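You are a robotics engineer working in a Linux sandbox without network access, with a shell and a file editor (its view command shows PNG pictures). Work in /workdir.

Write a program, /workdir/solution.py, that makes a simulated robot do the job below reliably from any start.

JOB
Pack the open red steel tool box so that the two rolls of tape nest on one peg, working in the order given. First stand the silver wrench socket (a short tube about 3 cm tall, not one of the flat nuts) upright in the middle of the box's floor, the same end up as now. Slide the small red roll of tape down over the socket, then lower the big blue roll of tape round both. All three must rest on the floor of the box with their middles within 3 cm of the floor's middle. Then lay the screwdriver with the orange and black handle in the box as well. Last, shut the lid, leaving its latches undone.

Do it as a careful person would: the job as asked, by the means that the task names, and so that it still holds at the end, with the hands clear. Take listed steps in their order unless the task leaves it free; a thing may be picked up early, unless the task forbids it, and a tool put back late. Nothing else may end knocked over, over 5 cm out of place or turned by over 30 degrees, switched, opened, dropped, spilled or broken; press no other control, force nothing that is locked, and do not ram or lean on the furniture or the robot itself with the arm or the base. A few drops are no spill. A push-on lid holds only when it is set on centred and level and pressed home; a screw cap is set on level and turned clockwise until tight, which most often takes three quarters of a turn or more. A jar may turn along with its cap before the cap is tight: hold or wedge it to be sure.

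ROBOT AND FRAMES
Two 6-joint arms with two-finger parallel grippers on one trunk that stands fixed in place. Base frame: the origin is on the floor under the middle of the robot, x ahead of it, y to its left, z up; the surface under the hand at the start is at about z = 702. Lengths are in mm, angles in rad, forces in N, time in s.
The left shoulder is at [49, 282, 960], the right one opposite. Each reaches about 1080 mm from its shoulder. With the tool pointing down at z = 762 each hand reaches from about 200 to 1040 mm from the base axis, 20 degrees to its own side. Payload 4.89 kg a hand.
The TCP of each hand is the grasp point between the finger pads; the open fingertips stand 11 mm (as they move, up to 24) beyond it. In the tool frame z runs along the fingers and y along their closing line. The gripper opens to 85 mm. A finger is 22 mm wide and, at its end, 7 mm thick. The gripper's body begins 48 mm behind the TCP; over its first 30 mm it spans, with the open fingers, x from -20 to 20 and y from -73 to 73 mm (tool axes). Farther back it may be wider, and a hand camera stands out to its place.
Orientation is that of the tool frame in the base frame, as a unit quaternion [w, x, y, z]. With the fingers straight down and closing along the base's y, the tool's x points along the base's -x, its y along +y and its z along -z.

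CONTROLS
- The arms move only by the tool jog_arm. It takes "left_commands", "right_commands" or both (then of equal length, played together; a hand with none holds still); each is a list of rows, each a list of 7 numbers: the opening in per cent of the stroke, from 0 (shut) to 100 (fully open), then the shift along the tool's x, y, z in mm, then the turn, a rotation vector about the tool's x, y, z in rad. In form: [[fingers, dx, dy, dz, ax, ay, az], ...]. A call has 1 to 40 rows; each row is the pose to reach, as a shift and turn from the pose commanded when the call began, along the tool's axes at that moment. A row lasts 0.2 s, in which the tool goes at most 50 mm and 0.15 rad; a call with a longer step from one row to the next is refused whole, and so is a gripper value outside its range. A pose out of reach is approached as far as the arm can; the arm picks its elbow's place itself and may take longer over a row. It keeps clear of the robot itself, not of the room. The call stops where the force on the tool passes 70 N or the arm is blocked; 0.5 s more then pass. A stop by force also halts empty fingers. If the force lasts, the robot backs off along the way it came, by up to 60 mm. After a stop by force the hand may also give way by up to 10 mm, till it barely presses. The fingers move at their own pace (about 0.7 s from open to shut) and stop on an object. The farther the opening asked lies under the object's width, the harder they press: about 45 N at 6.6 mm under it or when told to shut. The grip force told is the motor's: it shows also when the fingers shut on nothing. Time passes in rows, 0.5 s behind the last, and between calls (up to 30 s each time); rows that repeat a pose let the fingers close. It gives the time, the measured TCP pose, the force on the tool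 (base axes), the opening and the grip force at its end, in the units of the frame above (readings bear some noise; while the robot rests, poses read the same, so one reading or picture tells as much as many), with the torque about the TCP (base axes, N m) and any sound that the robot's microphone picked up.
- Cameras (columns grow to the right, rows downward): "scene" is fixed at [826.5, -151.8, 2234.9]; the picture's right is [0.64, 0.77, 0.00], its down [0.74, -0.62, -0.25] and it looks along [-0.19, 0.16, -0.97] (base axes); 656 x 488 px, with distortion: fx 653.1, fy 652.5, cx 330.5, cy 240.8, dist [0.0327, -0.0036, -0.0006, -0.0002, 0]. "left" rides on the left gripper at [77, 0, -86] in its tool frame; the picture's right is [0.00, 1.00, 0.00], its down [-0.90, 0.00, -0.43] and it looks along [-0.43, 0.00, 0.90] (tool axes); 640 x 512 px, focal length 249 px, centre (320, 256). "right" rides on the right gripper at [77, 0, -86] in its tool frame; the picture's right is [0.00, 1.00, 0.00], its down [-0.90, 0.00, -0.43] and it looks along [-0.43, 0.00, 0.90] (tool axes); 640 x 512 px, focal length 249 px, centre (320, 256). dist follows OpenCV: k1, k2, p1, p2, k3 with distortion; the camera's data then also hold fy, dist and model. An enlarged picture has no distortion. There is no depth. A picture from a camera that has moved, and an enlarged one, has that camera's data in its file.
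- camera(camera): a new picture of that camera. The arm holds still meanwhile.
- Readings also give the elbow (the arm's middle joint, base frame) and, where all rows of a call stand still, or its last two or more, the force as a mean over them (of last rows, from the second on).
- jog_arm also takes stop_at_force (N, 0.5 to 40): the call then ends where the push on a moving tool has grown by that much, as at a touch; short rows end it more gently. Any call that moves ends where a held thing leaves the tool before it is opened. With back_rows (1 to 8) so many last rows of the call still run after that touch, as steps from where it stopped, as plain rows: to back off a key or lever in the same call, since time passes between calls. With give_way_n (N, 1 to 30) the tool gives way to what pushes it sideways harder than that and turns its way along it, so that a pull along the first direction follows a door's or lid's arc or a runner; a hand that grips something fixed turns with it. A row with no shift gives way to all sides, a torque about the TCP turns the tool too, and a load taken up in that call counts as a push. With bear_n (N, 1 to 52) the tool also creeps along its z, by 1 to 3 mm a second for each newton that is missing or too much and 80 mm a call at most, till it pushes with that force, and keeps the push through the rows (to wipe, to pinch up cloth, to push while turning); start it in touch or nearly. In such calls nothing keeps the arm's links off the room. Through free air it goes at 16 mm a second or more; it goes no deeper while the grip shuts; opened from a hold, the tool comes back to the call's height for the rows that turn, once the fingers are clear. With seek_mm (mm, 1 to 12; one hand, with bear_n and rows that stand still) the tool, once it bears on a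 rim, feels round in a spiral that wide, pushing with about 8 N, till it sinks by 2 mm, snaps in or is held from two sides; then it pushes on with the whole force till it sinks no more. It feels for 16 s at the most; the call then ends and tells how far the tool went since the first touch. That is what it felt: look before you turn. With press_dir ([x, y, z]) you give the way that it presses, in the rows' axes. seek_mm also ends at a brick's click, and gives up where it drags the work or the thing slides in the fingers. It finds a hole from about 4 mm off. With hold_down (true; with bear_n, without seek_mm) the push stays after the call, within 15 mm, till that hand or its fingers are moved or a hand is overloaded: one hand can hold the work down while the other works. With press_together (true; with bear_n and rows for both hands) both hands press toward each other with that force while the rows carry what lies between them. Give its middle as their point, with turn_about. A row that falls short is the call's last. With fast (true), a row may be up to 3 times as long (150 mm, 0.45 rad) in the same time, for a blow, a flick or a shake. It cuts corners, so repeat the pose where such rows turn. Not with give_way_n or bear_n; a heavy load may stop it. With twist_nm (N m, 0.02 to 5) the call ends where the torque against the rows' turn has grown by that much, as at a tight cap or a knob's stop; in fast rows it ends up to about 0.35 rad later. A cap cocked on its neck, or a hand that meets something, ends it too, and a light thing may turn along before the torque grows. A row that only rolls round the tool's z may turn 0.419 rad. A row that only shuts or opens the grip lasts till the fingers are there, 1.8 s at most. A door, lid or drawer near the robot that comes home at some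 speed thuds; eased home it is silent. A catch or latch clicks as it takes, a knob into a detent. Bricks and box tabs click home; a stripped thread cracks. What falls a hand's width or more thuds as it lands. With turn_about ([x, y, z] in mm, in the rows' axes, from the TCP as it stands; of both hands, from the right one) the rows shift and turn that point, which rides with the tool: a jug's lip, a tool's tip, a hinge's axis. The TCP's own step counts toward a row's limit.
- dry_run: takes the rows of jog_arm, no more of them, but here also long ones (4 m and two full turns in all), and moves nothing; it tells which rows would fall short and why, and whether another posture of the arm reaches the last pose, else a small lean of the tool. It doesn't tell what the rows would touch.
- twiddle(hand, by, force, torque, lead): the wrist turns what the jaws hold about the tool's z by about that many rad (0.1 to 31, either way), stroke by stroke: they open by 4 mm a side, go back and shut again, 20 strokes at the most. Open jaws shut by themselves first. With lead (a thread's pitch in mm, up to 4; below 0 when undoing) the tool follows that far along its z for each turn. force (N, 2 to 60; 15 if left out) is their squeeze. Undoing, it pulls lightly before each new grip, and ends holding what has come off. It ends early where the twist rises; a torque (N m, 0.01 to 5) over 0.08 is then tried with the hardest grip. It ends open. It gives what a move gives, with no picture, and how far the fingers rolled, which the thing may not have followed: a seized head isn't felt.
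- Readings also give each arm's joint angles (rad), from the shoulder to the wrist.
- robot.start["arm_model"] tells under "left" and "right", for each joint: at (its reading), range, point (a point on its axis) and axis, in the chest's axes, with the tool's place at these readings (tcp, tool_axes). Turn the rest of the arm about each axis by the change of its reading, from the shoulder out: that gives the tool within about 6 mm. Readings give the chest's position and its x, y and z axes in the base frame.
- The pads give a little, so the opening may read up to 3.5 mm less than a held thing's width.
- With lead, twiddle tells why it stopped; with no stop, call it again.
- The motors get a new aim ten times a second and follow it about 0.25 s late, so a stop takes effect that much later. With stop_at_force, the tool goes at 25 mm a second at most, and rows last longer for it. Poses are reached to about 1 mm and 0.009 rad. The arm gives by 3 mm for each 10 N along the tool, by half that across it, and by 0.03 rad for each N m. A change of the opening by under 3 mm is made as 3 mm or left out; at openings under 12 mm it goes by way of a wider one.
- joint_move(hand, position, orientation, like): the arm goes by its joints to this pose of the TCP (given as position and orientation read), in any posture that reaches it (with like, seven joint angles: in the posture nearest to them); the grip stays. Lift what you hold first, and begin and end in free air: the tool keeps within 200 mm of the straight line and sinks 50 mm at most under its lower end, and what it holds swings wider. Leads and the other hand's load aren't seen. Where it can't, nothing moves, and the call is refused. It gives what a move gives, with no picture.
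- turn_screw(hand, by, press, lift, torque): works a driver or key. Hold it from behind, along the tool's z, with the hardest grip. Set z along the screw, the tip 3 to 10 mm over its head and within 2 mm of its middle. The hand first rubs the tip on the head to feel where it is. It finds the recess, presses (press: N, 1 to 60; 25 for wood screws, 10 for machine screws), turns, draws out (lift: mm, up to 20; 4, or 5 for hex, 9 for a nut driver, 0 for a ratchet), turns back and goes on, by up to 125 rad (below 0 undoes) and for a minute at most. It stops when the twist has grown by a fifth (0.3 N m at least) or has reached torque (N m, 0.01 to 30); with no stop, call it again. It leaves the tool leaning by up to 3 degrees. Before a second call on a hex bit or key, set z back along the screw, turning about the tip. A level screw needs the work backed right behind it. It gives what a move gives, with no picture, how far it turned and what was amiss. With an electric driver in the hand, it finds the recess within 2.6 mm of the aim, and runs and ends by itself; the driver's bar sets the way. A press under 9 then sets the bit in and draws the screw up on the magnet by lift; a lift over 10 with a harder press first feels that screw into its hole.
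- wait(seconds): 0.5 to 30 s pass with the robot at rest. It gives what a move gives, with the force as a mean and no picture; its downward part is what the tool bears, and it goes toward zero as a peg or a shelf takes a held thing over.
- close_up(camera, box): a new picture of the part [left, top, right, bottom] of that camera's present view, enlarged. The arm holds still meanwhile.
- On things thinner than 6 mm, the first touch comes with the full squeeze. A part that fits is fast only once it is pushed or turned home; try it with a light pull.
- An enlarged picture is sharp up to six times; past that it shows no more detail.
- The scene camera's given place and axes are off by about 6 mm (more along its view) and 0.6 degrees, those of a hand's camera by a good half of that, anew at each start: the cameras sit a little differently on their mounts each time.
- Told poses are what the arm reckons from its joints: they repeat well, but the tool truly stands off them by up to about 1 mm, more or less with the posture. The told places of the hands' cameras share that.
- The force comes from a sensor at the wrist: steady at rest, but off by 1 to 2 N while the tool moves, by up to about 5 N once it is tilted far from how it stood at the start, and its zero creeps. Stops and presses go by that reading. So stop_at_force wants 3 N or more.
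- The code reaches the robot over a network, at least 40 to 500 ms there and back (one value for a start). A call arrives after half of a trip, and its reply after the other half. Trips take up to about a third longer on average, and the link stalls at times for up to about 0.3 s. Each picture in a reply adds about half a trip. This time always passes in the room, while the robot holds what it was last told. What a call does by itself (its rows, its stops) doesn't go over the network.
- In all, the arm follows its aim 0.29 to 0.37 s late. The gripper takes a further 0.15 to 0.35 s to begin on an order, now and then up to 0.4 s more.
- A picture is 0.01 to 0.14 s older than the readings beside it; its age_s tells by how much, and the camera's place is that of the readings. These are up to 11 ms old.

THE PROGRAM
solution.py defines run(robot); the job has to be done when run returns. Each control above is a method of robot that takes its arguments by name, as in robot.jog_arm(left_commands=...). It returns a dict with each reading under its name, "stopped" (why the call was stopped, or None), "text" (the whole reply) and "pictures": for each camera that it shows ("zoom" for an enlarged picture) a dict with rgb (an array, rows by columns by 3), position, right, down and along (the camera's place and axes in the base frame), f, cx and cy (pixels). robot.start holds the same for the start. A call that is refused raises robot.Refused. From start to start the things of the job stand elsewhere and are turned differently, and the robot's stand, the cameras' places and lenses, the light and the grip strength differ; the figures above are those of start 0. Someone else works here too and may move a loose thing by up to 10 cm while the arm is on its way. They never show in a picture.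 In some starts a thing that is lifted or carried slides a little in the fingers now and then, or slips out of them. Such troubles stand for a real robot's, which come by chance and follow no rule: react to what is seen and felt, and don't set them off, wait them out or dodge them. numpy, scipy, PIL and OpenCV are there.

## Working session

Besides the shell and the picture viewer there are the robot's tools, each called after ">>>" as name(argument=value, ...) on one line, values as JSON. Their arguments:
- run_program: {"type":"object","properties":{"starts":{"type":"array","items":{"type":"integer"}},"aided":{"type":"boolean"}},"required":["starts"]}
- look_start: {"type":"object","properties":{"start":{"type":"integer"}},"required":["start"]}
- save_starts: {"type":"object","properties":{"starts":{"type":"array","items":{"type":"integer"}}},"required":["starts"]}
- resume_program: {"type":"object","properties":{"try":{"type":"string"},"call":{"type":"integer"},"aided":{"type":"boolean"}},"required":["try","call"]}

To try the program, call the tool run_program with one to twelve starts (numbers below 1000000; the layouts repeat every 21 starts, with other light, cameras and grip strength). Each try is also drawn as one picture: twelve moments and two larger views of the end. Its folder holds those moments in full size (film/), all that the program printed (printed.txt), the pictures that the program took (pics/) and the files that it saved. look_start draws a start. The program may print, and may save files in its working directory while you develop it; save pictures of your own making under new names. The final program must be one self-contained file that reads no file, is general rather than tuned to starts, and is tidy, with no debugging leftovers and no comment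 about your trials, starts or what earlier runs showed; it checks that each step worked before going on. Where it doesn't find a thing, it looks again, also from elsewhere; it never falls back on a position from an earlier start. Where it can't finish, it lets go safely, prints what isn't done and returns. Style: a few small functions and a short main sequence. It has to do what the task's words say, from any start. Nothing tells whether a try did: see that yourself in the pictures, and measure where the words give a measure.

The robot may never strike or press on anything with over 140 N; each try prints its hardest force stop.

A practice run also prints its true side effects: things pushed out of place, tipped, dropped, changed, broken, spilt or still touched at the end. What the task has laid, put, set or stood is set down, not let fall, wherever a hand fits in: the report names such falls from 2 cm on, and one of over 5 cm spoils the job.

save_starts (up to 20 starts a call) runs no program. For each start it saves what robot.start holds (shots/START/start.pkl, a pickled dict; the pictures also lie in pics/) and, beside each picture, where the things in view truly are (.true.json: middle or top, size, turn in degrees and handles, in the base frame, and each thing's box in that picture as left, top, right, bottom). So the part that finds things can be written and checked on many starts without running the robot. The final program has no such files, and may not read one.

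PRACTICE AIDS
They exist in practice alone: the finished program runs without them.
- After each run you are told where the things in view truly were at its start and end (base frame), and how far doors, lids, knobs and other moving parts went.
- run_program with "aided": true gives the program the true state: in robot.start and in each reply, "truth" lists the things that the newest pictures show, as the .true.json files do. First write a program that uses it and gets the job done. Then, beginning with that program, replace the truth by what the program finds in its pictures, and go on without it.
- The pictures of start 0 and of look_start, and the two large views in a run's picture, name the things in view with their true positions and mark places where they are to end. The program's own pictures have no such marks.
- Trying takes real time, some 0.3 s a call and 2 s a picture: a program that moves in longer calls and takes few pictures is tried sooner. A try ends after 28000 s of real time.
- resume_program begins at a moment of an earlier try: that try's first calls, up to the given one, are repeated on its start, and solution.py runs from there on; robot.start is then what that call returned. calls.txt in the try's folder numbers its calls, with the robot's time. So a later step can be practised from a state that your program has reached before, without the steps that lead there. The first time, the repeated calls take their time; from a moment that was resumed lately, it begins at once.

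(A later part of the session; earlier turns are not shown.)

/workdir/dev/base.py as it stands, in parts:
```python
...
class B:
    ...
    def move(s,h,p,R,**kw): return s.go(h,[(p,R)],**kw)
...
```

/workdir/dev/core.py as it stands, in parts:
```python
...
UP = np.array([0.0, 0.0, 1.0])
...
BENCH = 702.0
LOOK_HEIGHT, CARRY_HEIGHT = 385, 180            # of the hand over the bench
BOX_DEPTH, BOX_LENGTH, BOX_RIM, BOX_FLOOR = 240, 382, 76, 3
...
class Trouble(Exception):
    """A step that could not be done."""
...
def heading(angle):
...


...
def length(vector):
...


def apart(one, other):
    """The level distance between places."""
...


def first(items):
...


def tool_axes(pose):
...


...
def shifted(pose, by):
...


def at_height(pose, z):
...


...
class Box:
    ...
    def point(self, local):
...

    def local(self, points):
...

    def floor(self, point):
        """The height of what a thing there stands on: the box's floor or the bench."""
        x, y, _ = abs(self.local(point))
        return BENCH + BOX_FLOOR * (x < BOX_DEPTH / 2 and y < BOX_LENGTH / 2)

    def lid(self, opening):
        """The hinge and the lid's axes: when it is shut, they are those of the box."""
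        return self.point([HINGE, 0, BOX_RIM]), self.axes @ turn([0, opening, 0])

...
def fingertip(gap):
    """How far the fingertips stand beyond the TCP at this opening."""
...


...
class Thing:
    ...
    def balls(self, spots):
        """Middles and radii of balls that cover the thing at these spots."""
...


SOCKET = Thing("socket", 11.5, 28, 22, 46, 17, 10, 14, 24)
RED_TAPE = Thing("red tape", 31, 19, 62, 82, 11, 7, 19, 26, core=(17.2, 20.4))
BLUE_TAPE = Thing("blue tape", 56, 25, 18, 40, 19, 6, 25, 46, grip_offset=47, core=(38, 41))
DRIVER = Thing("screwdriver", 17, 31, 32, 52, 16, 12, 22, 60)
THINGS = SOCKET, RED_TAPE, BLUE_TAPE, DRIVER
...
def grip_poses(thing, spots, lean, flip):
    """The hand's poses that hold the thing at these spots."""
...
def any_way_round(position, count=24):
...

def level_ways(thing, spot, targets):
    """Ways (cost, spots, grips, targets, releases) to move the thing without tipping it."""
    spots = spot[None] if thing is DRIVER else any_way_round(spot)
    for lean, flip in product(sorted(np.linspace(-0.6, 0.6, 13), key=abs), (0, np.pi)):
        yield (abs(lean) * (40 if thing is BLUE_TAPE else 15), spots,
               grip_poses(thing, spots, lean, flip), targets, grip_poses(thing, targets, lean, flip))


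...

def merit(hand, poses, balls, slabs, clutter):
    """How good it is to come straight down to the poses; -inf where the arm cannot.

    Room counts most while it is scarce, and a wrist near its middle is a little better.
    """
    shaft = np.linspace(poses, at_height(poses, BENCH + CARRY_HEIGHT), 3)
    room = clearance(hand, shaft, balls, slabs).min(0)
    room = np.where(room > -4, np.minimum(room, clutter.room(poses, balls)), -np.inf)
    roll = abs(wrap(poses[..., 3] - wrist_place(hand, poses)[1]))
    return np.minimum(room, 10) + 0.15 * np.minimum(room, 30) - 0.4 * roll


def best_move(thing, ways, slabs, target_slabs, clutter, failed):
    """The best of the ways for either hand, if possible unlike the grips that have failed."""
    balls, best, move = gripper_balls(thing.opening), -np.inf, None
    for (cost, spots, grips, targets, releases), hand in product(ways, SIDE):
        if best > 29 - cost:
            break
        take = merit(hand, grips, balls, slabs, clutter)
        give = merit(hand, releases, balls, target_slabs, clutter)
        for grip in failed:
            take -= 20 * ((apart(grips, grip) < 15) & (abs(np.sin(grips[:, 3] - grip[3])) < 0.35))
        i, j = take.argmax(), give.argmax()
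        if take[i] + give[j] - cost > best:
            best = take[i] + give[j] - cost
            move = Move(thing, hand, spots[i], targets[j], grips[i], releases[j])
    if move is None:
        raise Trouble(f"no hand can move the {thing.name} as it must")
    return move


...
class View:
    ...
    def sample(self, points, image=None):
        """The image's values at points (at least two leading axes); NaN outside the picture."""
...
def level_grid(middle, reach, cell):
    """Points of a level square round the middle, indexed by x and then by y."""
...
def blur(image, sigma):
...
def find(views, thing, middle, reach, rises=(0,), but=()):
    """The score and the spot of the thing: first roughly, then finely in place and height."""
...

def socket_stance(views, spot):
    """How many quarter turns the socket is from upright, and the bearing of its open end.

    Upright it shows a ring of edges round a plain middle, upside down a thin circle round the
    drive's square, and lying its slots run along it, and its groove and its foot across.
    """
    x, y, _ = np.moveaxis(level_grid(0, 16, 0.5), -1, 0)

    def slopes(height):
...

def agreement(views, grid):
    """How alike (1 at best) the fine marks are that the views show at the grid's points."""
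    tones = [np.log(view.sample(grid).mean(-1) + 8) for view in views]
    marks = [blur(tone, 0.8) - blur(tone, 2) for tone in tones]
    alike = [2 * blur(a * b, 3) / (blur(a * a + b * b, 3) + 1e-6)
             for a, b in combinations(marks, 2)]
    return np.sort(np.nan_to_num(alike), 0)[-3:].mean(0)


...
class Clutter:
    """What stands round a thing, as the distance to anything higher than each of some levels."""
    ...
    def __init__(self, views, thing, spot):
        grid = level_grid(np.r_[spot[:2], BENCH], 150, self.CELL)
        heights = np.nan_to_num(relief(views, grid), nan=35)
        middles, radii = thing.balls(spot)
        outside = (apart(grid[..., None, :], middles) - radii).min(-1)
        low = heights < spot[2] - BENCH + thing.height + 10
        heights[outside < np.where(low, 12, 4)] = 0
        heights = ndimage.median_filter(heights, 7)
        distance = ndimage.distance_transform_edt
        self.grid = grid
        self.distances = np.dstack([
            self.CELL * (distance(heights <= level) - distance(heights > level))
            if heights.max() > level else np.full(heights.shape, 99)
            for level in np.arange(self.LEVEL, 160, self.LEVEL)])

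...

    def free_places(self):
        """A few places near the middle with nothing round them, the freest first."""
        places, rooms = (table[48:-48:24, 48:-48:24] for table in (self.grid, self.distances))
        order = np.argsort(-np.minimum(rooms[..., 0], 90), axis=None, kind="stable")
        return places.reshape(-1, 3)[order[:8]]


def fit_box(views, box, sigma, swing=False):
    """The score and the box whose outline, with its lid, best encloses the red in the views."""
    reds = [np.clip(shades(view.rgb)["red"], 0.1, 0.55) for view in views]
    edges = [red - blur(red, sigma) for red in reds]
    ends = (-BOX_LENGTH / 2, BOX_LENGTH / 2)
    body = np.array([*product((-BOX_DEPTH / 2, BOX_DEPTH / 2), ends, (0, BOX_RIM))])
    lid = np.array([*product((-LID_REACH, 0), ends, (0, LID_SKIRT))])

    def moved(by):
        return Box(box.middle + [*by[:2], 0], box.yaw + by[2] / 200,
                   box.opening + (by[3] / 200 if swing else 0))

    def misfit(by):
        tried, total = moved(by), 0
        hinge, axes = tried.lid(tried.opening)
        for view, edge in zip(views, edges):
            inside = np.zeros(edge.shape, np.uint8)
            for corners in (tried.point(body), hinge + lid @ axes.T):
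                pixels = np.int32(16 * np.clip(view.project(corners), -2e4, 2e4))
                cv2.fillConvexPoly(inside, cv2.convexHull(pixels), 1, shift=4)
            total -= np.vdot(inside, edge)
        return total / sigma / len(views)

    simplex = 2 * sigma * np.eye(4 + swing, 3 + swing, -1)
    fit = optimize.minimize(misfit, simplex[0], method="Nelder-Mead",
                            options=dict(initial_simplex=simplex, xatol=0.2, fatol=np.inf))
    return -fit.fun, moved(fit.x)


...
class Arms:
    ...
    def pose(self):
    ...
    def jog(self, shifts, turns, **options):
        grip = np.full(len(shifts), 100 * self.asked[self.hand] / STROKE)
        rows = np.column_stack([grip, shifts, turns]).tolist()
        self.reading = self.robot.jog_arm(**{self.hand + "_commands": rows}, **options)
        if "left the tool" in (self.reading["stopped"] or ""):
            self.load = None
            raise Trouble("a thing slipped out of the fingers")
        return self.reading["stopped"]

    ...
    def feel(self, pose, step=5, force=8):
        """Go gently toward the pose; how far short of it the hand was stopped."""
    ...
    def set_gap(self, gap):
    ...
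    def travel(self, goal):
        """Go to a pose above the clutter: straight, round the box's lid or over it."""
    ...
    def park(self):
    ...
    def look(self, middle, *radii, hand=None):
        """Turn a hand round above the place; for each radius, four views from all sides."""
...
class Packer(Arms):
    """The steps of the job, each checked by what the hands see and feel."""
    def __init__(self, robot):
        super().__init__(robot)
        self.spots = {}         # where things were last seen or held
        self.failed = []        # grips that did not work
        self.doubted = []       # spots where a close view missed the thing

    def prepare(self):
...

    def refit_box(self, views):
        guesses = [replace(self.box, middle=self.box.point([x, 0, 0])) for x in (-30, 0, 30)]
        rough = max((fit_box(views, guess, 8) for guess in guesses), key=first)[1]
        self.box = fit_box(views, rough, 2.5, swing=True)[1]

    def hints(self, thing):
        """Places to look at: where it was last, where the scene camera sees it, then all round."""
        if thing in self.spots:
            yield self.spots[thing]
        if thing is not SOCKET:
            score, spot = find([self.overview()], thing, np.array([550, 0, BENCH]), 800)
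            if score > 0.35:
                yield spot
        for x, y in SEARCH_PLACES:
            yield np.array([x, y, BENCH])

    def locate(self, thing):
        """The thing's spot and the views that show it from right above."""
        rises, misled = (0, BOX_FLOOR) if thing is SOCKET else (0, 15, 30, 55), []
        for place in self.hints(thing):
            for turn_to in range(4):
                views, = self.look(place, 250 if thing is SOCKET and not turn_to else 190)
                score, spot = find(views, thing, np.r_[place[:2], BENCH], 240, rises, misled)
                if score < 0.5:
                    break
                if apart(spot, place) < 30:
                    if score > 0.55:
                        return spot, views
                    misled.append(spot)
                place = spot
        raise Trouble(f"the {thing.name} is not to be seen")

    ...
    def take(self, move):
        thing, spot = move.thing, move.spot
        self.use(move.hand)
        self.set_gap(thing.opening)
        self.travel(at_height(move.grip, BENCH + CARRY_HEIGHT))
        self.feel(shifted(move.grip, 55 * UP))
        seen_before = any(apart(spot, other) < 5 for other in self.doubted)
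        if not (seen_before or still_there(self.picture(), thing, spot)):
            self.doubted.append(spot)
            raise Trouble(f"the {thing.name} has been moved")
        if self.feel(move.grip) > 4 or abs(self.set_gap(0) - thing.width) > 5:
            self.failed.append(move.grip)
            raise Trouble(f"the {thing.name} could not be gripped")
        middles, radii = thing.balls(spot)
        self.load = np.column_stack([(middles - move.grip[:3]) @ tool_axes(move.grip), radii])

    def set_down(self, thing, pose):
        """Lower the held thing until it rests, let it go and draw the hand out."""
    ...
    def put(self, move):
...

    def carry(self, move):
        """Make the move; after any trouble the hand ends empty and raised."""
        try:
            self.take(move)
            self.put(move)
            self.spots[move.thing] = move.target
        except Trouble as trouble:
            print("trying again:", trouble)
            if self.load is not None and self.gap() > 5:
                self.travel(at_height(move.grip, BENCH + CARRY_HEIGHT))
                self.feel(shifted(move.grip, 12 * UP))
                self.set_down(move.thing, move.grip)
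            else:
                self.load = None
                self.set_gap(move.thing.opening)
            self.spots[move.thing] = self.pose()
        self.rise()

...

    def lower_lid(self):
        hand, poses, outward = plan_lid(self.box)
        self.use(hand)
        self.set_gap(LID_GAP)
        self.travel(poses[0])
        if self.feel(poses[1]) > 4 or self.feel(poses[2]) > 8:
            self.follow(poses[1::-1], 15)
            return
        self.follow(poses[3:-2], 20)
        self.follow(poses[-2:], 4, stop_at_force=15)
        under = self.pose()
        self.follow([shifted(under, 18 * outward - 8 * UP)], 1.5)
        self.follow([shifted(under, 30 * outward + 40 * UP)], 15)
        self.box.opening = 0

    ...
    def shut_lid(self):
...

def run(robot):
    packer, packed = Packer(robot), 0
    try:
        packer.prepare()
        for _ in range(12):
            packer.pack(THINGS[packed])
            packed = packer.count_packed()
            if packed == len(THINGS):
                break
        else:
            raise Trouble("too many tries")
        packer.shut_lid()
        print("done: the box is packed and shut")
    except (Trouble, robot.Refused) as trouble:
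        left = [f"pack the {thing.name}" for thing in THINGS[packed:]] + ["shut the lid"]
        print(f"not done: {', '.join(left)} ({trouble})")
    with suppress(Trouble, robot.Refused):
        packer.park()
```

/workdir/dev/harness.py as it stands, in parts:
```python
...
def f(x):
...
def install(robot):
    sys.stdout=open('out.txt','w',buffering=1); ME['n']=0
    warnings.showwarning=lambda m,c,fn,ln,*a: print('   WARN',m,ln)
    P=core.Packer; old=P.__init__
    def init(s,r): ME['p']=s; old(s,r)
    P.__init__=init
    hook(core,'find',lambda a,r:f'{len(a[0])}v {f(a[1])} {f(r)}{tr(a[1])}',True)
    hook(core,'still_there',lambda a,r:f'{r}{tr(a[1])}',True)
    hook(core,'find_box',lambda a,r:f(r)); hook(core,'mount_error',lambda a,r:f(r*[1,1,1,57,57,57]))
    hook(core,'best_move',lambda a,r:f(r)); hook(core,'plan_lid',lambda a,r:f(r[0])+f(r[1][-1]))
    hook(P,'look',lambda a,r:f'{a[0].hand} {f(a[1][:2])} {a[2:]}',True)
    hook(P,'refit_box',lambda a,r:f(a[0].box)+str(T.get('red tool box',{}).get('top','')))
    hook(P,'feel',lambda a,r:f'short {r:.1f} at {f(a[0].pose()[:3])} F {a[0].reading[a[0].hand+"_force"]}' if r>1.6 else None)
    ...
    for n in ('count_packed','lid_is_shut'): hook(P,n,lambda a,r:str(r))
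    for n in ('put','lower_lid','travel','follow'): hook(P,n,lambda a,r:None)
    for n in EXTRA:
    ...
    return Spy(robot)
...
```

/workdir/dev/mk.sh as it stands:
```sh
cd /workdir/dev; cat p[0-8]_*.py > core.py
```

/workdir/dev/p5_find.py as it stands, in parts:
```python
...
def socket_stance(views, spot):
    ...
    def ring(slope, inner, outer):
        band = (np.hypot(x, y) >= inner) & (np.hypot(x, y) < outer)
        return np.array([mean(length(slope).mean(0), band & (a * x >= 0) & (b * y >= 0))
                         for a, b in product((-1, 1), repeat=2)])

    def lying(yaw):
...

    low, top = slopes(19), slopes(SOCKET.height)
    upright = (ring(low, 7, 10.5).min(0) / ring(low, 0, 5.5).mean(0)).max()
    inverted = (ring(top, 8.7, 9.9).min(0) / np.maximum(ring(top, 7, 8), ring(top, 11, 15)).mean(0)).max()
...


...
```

View /workdir/dev/a.png

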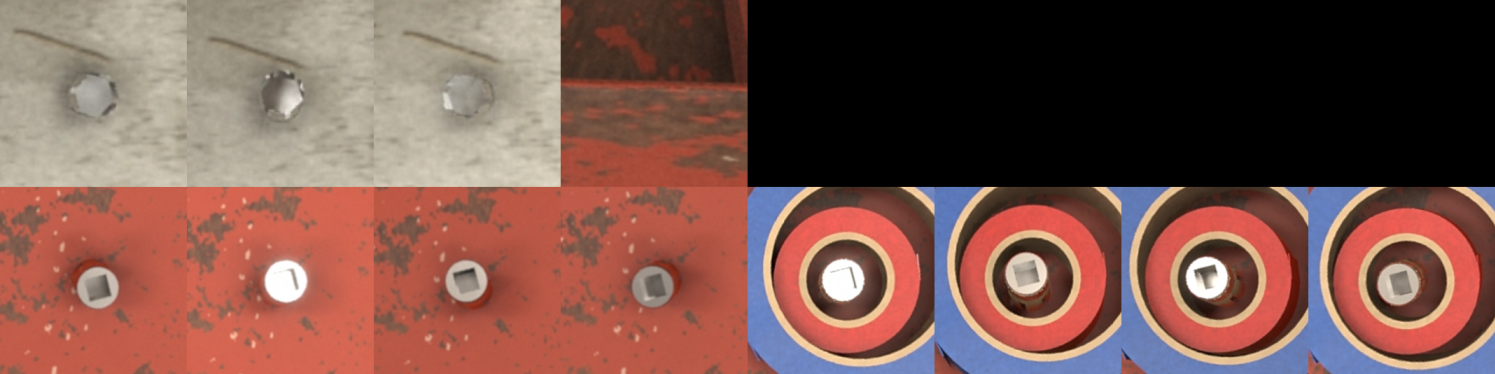

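```bash
cd /workdir/dev; sed -i 's/mean(length(slope).mean(0), band/mean(np.median(length(slope), 0) + 1e-4, band/; s/ring(low, 0, 5.5)/ring(low, 0, 6)/' p5_find.py; sh mk.sh; python t_stance4.py
```

```text
0 9.68/1.34 (0.29 1.08/1.01) (0.24 0.64/0.88) (0.22 0.82/0.88) (0.23 1.02/0.68) 9.23/1.64 12.62/3.16 12.77/2.77 14.49/2.43
2 6.98/1.32 (0.46 1.16/0.68) (0.38 0.53/0.80) (0.42 2.04/0.57) (0.36 0.39/0.68) 10.13/1.69 12.12/2.67 13.00/2.67 17.89/2.73
5 4.65/1.28 (0.49 0.32/0.57) (0.38 1.01/0.85) (0.34 0.48/0.61) (0.34 0.48/0.63) 10.84/1.74 14.75/2.48 7.75/2.77 18.25/2.11
6 6.40/1.49 (0.44 2.44/0.74) (0.43 1.41/0.50) (0.41 1.50/0.59) (0.35 2.46/0.92) 6.30/1.72 13.98/2.54 11.41/2.03 14.11/1.75
8 12.41/1.64 (0.46 1.10/0.82) (0.25 1.43/0.76) (0.25 2.15/0.97) (0.26 2.14/0.76) 4.56/1.77 14.43/2.26 8.86/2.54 12.95/2.23
10 1.87/1.12 (0.45 0.35/0.81) (0.43 0.58/0.92) (0.39 0.59/0.88) (0.37 0.68/0.70) 5.71/1.91 9.19/2.65 8.93/2.76 13.90/2.57
13 9.49/1.38 (0.45 0.67/0.56) (0.44 0.85/0.52) (0.37 1.11/1.02) (0.43 0.67/0.76) 6.94/1.73 11.77/2.98 12.28/3.15 15.48/2.81
14 1.22/1.69 (0.38 1.10/0.46) (0.37 1.52/0.71) (0.37 1.31/0.51) (0.31 2.14/0.68) 1.94/2.72 2.58/3.73 2.94/3.72 4.24/3.72
16 5.92/1.18 (0.47 1.08/0.88) (0.50 0.96/0.58) (0.44 1.25/0.92) (0.38 0.42/0.50) 1.00/1.00 1.51/0.54 1.65/0.51 1.58/0.42
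22 0 9.56 1.29 -59 220 | 22 90 0.58 0.72 2 288 | 22 180 1.22 2.50 -59 256 | 22 90 0.54 0.58 -4 312 | 22 90 0.40 0.52 -3 320 | 22 90 0.41 0.46 -3 320 | 24 0 10.77 1.35 -5 336 | 24 90 0.47 0.48 1 332 | 24 90 0.64 0.70 0 296 | 24 90 0.53 0.57 -1 148 | 24 90 0.74 0.78 1 180 | 24 90 0.72 0.77 1 180 | 26 0 3.43 1.02 53 0 | 26 90 0.61 0.70 -1 132 | 26 0 6.24 1.03 -59 16 | 26 90 0.78 0.83 -2 132 | 26 90 0.70 0.80 0 180 | 26 90 0.70 0.80 4 184 | 30 0 8.94 1.42 2 224 | 30 90 0.59 0.51 0 140 | 30 90 0.56 0.59 2 140 | 30 90 0.58 0.50 -3 132 | 30 90 0.74 0.88 0 180 | 30 90 0.75 0.88 0 180 | 011_start1 191.3 0.94 [ 391. -371.  703.    0.] 1.29/0.50
011_start1 257.0 1.12 [812. 190. 706.   0.] 15.51/2.67
011_start1 346.1 1.1 [812. 189. 706.   0.] 16.47/2.38
011_start1 414.6 1.11 [812. 189. 706.   0.] 15.68/2.26
011_start1 476.7 1.09 [812. 189. 706.   0.] 16.55/2.20
011_start1 556.6 1.1 [812. 189. 706.   0.] 15.24/2.39
011_start3 251.5 1.02 [ 516. -372.  703.    0.] 1.41/0.41
011_start3 316.9 1.14 [790. 189. 705.   0.] 15.38/2.62
011_start3 401.7 1.11 [790. 189. 705.   0.] 15.87/2.56
011_start3 472.6 1.11 [790. 189. 705.   0.] 14.77/2.78
011_start3 551.0 1.11 [790. 189. 705.   0.] 14.24/2.62
```

```bash
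cd /workdir/dev; cp p2_plan.py p5_find.py p7_job.py p6_arms.py old/; python - <<'E'
def sub(fn,a,b):
    s=open(fn).read(); assert s.count(a)==1,(fn,a,s.count(a)); open(fn,'w').write(s.replace(a,b))
def between(fn,a,b,new):
    s=open(fn).read(); i=s.index(a); j=s.index(b,i) if b else len(s); open(fn,'w').write(s[:i]+new+s[j:])

between('p5_find.py','def socket_stance','def agreement','''def socket_stance(views, spot, sure=1.1):
    """Whether the socket is upright, inverted or lying, and where a lying one's mouth points.

    Upright it shows a ring of edges round a plain middle, inverted a thin circle round the
    drive's square; lying, its slots run along it, and its groove and its foot run across.
    """
    offsets = level_grid(0, 16, 0.5)[..., :2]

    def slopes(height):
        grid = level_grid(spot[:3] + height * UP, 21, 0.5)
        tones = [np.log(np.nan_to_num(view.sample(grid).mean(-1)) + 20) for view in views]
        return np.array([np.dstack(np.gradient(blur(tone, 1))) for tone in tones])

    def mean(image, region):
        return cv2.filter2D(np.float32(image), -1, region / region.sum())[32:-32, 32:-32]

    def ring(slope, inner, outer):
        edges, radius = np.median(length(slope), 0) + 1e-4, length(offsets)
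        quarters = [(offsets * signs >= 0).all(-1) for signs in product((-1, 1), repeat=2)]
        return np.array([mean(edges, (radius >= inner) & (radius < outer) & q) for q in quarters])

    def lying(yaw):
        along, across = heading(np.array([yaw, yaw + np.pi / 2]))[:, :2]
        u, v = offsets @ along, abs(offsets @ across)
        crosswise = (abs(low @ along) - abs(low @ across)).mean(0)
        lines = ((abs(u + 3.2) < 0.8) | (abs(u + 13.5) < 1)) & (v < 6)
        slots = (abs(u - 6) < 7) & (v < 11)
        return (2 * mean(crosswise, lines) - 3 * mean(crosswise, slots)).max()

    low, top = slopes(19), slopes(SOCKET.height)
    beside = np.maximum(ring(top, 7, 8), ring(top, 11, 15)).mean(0)
    scores = {"upright": 0.7 * (ring(low, 7, 10.5).min(0) / ring(low, 0, 6).mean(0)).max(),
              "inverted": (ring(top, 8.7, 9.9).min(0) / beside).max(), "lying": sure}
    return max(scores, key=scores.get), max(np.radians(np.arange(0, 360, 4)), key=lying)


''')
between('p5_find.py','    def free_places','def fit_box','''    def free_places(self):
        """Places near the middle, those with the most room round them first."""
        places, rooms = (table[48:-48:24, 48:-48:24] for table in (self.grid, self.distances))
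        order = np.argsort(-np.minimum(rooms[..., 0], 90), axis=None, kind="stable")
        return places.reshape(-1, 3)[order]


''')
sub('p5_find.py','self.grid = grid\n','self.spot, self.grid = spot, grid\n')

sub('p2_plan.py','RED_TAPE = Thing','LYING_SOCKET = replace(SOCKET, height=22, grip_height=11, grip_depth=7)\nRED_TAPE = Thing')
between('p2_plan.py','def level_ways','def merit','''def level_ways(thing, spot, targets, cost=0):
    """Ways (cost, spots, grips, targets, releases) to move the thing without tipping it."""
    spots = spot[None] if thing in (DRIVER, LYING_SOCKET) else any_way_round(spot)
    for lean, flip in product(sorted(np.linspace(-0.6, 0.6, 13), key=abs), (0, np.pi)):
        yield (cost + abs(lean) * (40 if thing is BLUE_TAPE else 15),
               spots, grip_poses(thing, spots, lean, flip),
               targets, grip_poses(thing, targets, lean, flip))


def tipping_ways(spot, lying, targets):
    """Ways to tip the socket by a quarter turn; a lying one comes up with the end at its yaw.

    The pads reach as far over it as their corners can while they stay off the bench.
    """
    def poses(spots, lean, other_lean, other_middle):
        poses = np.column_stack([spots, 0 * spots[:, 3], 0 * spots[:, 3] + lean])
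        height, other_height = 2.5 + 11 * abs(np.sin([lean, other_lean]))
        poses[:, :3] += (other_height - other_middle) * np.sign(lean) * heading(spots[:, 3])
        poses[:, :3] += height * UP - fingertip(SOCKET.width) * tool_axes(poses)[..., 2]
        return poses

    now, then = (10.5, 14) if lying else (14, 10.5)
    for before, after, flip in ((0.96, -0.61, 0), (-0.61, 0.96, np.pi)):
        spots = spot[None] + [0, 0, 0, flip] if lying else any_way_round(spot)
        yield (0, spots, poses(spots, before, after, then),
               targets, poses(targets, after, before, now))


''')
sub('p2_plan.py','def best_move(thing, ways, slabs, target_slabs, clutter, failed):\n    """The best of the ways for either hand, if possible unlike the grips that have failed."""',
 'def best_move(thing, ways, source, goal, failed):\n    """The best of the ways for either hand, if possible unlike the grips that have failed.\n\n    Source and goal are the slabs and the clutter to keep clear of at either end.\n    """')
sub('p2_plan.py','merit(hand, grips, balls, slabs, clutter)','merit(hand, grips, balls, *source)')
sub('p2_plan.py','merit(hand, releases, balls, target_slabs, clutter)','merit(hand, releases, balls, *goal)')

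sub('p6_arms.py','''        self.reading = self.robot.jog_arm(**{self.hand + "_commands": rows}, **options)
''','''        try:
            self.reading = self.robot.jog_arm(**{self.hand + "_commands": rows}, **options)
        except self.robot.Refused as refusal:
            raise Trouble(f"a move was refused: {refusal}") from refusal
''')

sub('p7_job.py','''        self.failed = []  ''','''        self.homes = {}         # what stood round them where they were first found
        self.handled = set()    # things that the fingers may have touched
        self.packed = 0         # how many things, in their order, are in place
        self.failed = []  ''')
between('p7_job.py','    def refit_box','    def hints','''    def refit_box(self, views):
        guesses = [replace(self.box, middle=self.box.point([x, 0, 0])) for x in (-30, 0, 30)]
        rough = max((fit_box(views, guess, 8) for guess in guesses), key=first)[1]
        score, self.box = fit_box(views, rough, 2.5, swing=True)
        return score

''')
sub('p7_job.py','''                    if score > 0.55:
                        return spot, views''','''                    if score > 0.6:
                        return spot, views''')
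sub('p7_job.py','''        if self.feel(move.grip) > 4 or''','''        self.handled.add(thing)
        if self.feel(move.grip) > 4 or''')
between('p7_job.py','    def carry','    def lower_lid','''    def let_go(self, move):
        """Set a held thing down where it was taken, or if there is no way back, where it is."""
        if self.load is not None:
            with suppress(Trouble):
                self.travel(at_height(move.grip, BENCH + CARRY_HEIGHT))
        if self.load is not None:
            with suppress(Trouble):
                below = at_height(self.pose(), move.grip[2])
                self.feel(shifted(below, 12 * UP))
                self.set_down(move.thing, below)
        self.load = None
        self.set_gap(move.thing.opening)

    def carry(self, move):
        """Make the move; whatever happens, the hand ends empty."""
        try:
            self.take(move)
            self.put(move)
            self.spots[move.thing] = move.target
        except Trouble:
            self.let_go(move)
            self.spots[move.thing] = self.pose()
            raise

    def pack(self, thing):
        spot, views = self.locate(thing)
        clutter = Clutter(views, thing, spot)
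        self.homes.setdefault(thing, clutter)
        if thing is SOCKET and thing in self.handled:
            stance, spot[3] = socket_stance(views, spot)
            if stance != "upright":
                return self.right_socket(spot, stance == "lying", clutter)
        ways = level_ways(thing, spot, self.targets(thing))
        self.carry(best_move(thing, ways, (self.box.slabs(), clutter),
                             (self.box.slabs(hemmed_in=True), clutter), self.failed))

    def unpack(self, thing):
        """Take the thing back to the bench, so that those before it can be put right."""
        spot, views = self.locate(thing)
        self.spots[thing] = spot
        if self.box.holds(spot):
            home, slabs = self.homes[thing], self.box.slabs()
            targets = home.spot[None] if thing is DRIVER else any_way_round(home.spot)
            self.carry(best_move(thing, level_ways(thing, spot, targets),
                                 (slabs, Clutter(views, thing, spot)), (slabs, home), self.failed))

    def right_socket(self, spot, lying, clutter):
        """Tip the socket toward upright, or take it to where there is room for that."""
        home, slabs = self.homes[SOCKET], self.box.slabs()
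        there = clutter if apart(spot, home.spot) < 120 else home
        places = [place for place in there.free_places() if not self.box.holds(place)]
        targets = np.vstack([any_way_round(place) for place in places[:8]])
        ways = [*tipping_ways(spot, lying, targets),
                *level_ways(LYING_SOCKET if lying else SOCKET, spot, targets, cost=15)]
        self.carry(best_move(SOCKET, ways, (slabs, clutter), (slabs, there), self.failed))

    def in_place(self, thing, views):
        """Whether the thing rests on the box's floor as it should."""
        floor = self.box.point([0, 0, BOX_FLOOR])
        rises = (0,) if thing is SOCKET else (0, 15)
        score, spot = find(views, thing, floor, 190 if thing is DRIVER else 40, rises)
        if thing is SOCKET and score < 0.55:    # the red roll round it hides its outline
            score, spot = find(views, RED_TAPE, floor, 40)
        if score < 0.55:
            return False
        self.spots[thing] = spot
        if thing is SOCKET:
            return apart(spot, floor) < 14 and socket_stance(views, spot, sure=2)[0] == "upright"
        if thing is DRIVER:
            return spot[2] < floor[2] + 14 and all(map(self.box.holds, thing.balls(spot)[0]))
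        inside = self.spots[THINGS[THINGS.index(thing) - 1]]
        return apart(spot, floor) < 26 and apart(spot, inside) < 12 and spot[2] < floor[2] + 5

    def count_packed(self):
        """How many of the things, in their order, are in place."""
        wide, close = self.look(self.box.middle, 600, 190)
        self.refit_box(wide)
        for count, thing in enumerate(THINGS):
            if thing not in self.handled or not self.in_place(thing, close):
                return count
        return len(THINGS)

    def fill_box(self):
        """Pack the first thing that is not in place, again and again, until all of them are."""
        for _ in range(20):
            early = [thing for thing in THINGS[self.packed + 1:]
                     if thing in self.spots and self.box.holds(self.spots[thing])]
            try:
                if early:
                    self.unpack(early[-1])
                else:
                    self.pack(THINGS[self.packed])
            except Trouble as trouble:
                print("trying again:", trouble)
            self.packed = self.count_packed()
            if self.packed == len(THINGS):
                return
        raise Trouble("too many tries")

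''')
between('p7_job.py','def run(robot)',None,'''def run(robot):
    packer = Packer(robot)
    try:
        packer.prepare()
        packer.fill_box()
        packer.shut_lid()
        print("done: the box is packed and shut")
    except (Trouble, robot.Refused) as trouble:
        undone = [f"pack the {thing.name}" for thing in THINGS[packer.packed:]] + ["shut the lid"]
        print(f"not done: {', '.join(undone)} ({trouble})")
    with suppress(Trouble):
        packer.park()
''')
between('p1_geom.py','    def floor(self','    def lid(self','''    def holds(self, point):
        """Whether the point is over the box's floor."""
        x, y, _ = abs(self.local(point))
        return x < BOX_DEPTH / 2 and y < BOX_LENGTH / 2

''')
sub('harness.py',"lambda a,r:f(a[0].box)+str(","lambda a,r:f(r)+' '+f(a[0].box)+str(")
sub('harness.py',"for n in ('put','lower_lid','travel','follow')","for n in ('put','lower_lid','travel','follow','locate','let_go')")
E
sh mk.sh; grep -n "\.floor(" core.py; python -c "
import core; from core import *
for lying in (True,False):
  for w in tipping_ways(np.array([400.,0,702,0]),lying,np.array([[400.,0,702,0]])):
    i=0 if lying else 12
    g,r=w[2][i],w[4][0]
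    c=np.array([400,0,702+(10.5 if lying else 14)]); loc=tool_axes(g).T@(c-g[:3]); print(lying,g.round(2),r.round(2),loc.round(1),(r[:3]+tool_axes(r)@loc).round(1),(tool_axes(r)@tool_axes(g).T@[1,0,0]).round(2))
"
cat > ../solution.py <<'E'
import sys
sys.path.insert(0,'/workdir/dev')
import harness
def run(robot): harness.run(robot)
E
```

```text
543:    radius, sector = np.hypot(x, y), np.floor(np.arctan2(y, x) * 4 / np.pi) % 8
True [414.28   0.   727.15   0.     0.     0.96] [ 3.8537e+02  0.0000e+00  7.3029e+02  0.0000e+00  0.0000e+00 -6.1000e-01] [-3.8  0.  20.1] [400.   0. 716.] [0. 0. 1.]
True [ 4.1113e+02 -0.0000e+00  7.3029e+02  3.1400e+00  0.0000e+00 -6.1000e-01] [417.78   0.   727.15   0.     0.     0.96] [ 1.1  0.  21. ] [400.   0. 716.] [-0. -0.  1.]
False [417.78   0.   727.15   0.     0.     0.96] [ 3.8887e+02  0.0000e+00  7.3029e+02  0.0000e+00  0.0000e+00 -6.1000e-01] [ 1.1  0.  21. ] [400.    0.  712.5] [0. 0. 1.]
False [ 3.8537e+02  0.0000e+00  7.3029e+02  0.0000e+00  0.0000e+00 -6.1000e-01] [414.28   0.   727.15   0.     0.     0.96] [-3.8  0.  20.1] [400.    0.  712.5] [ 0.  0. -1.]
```

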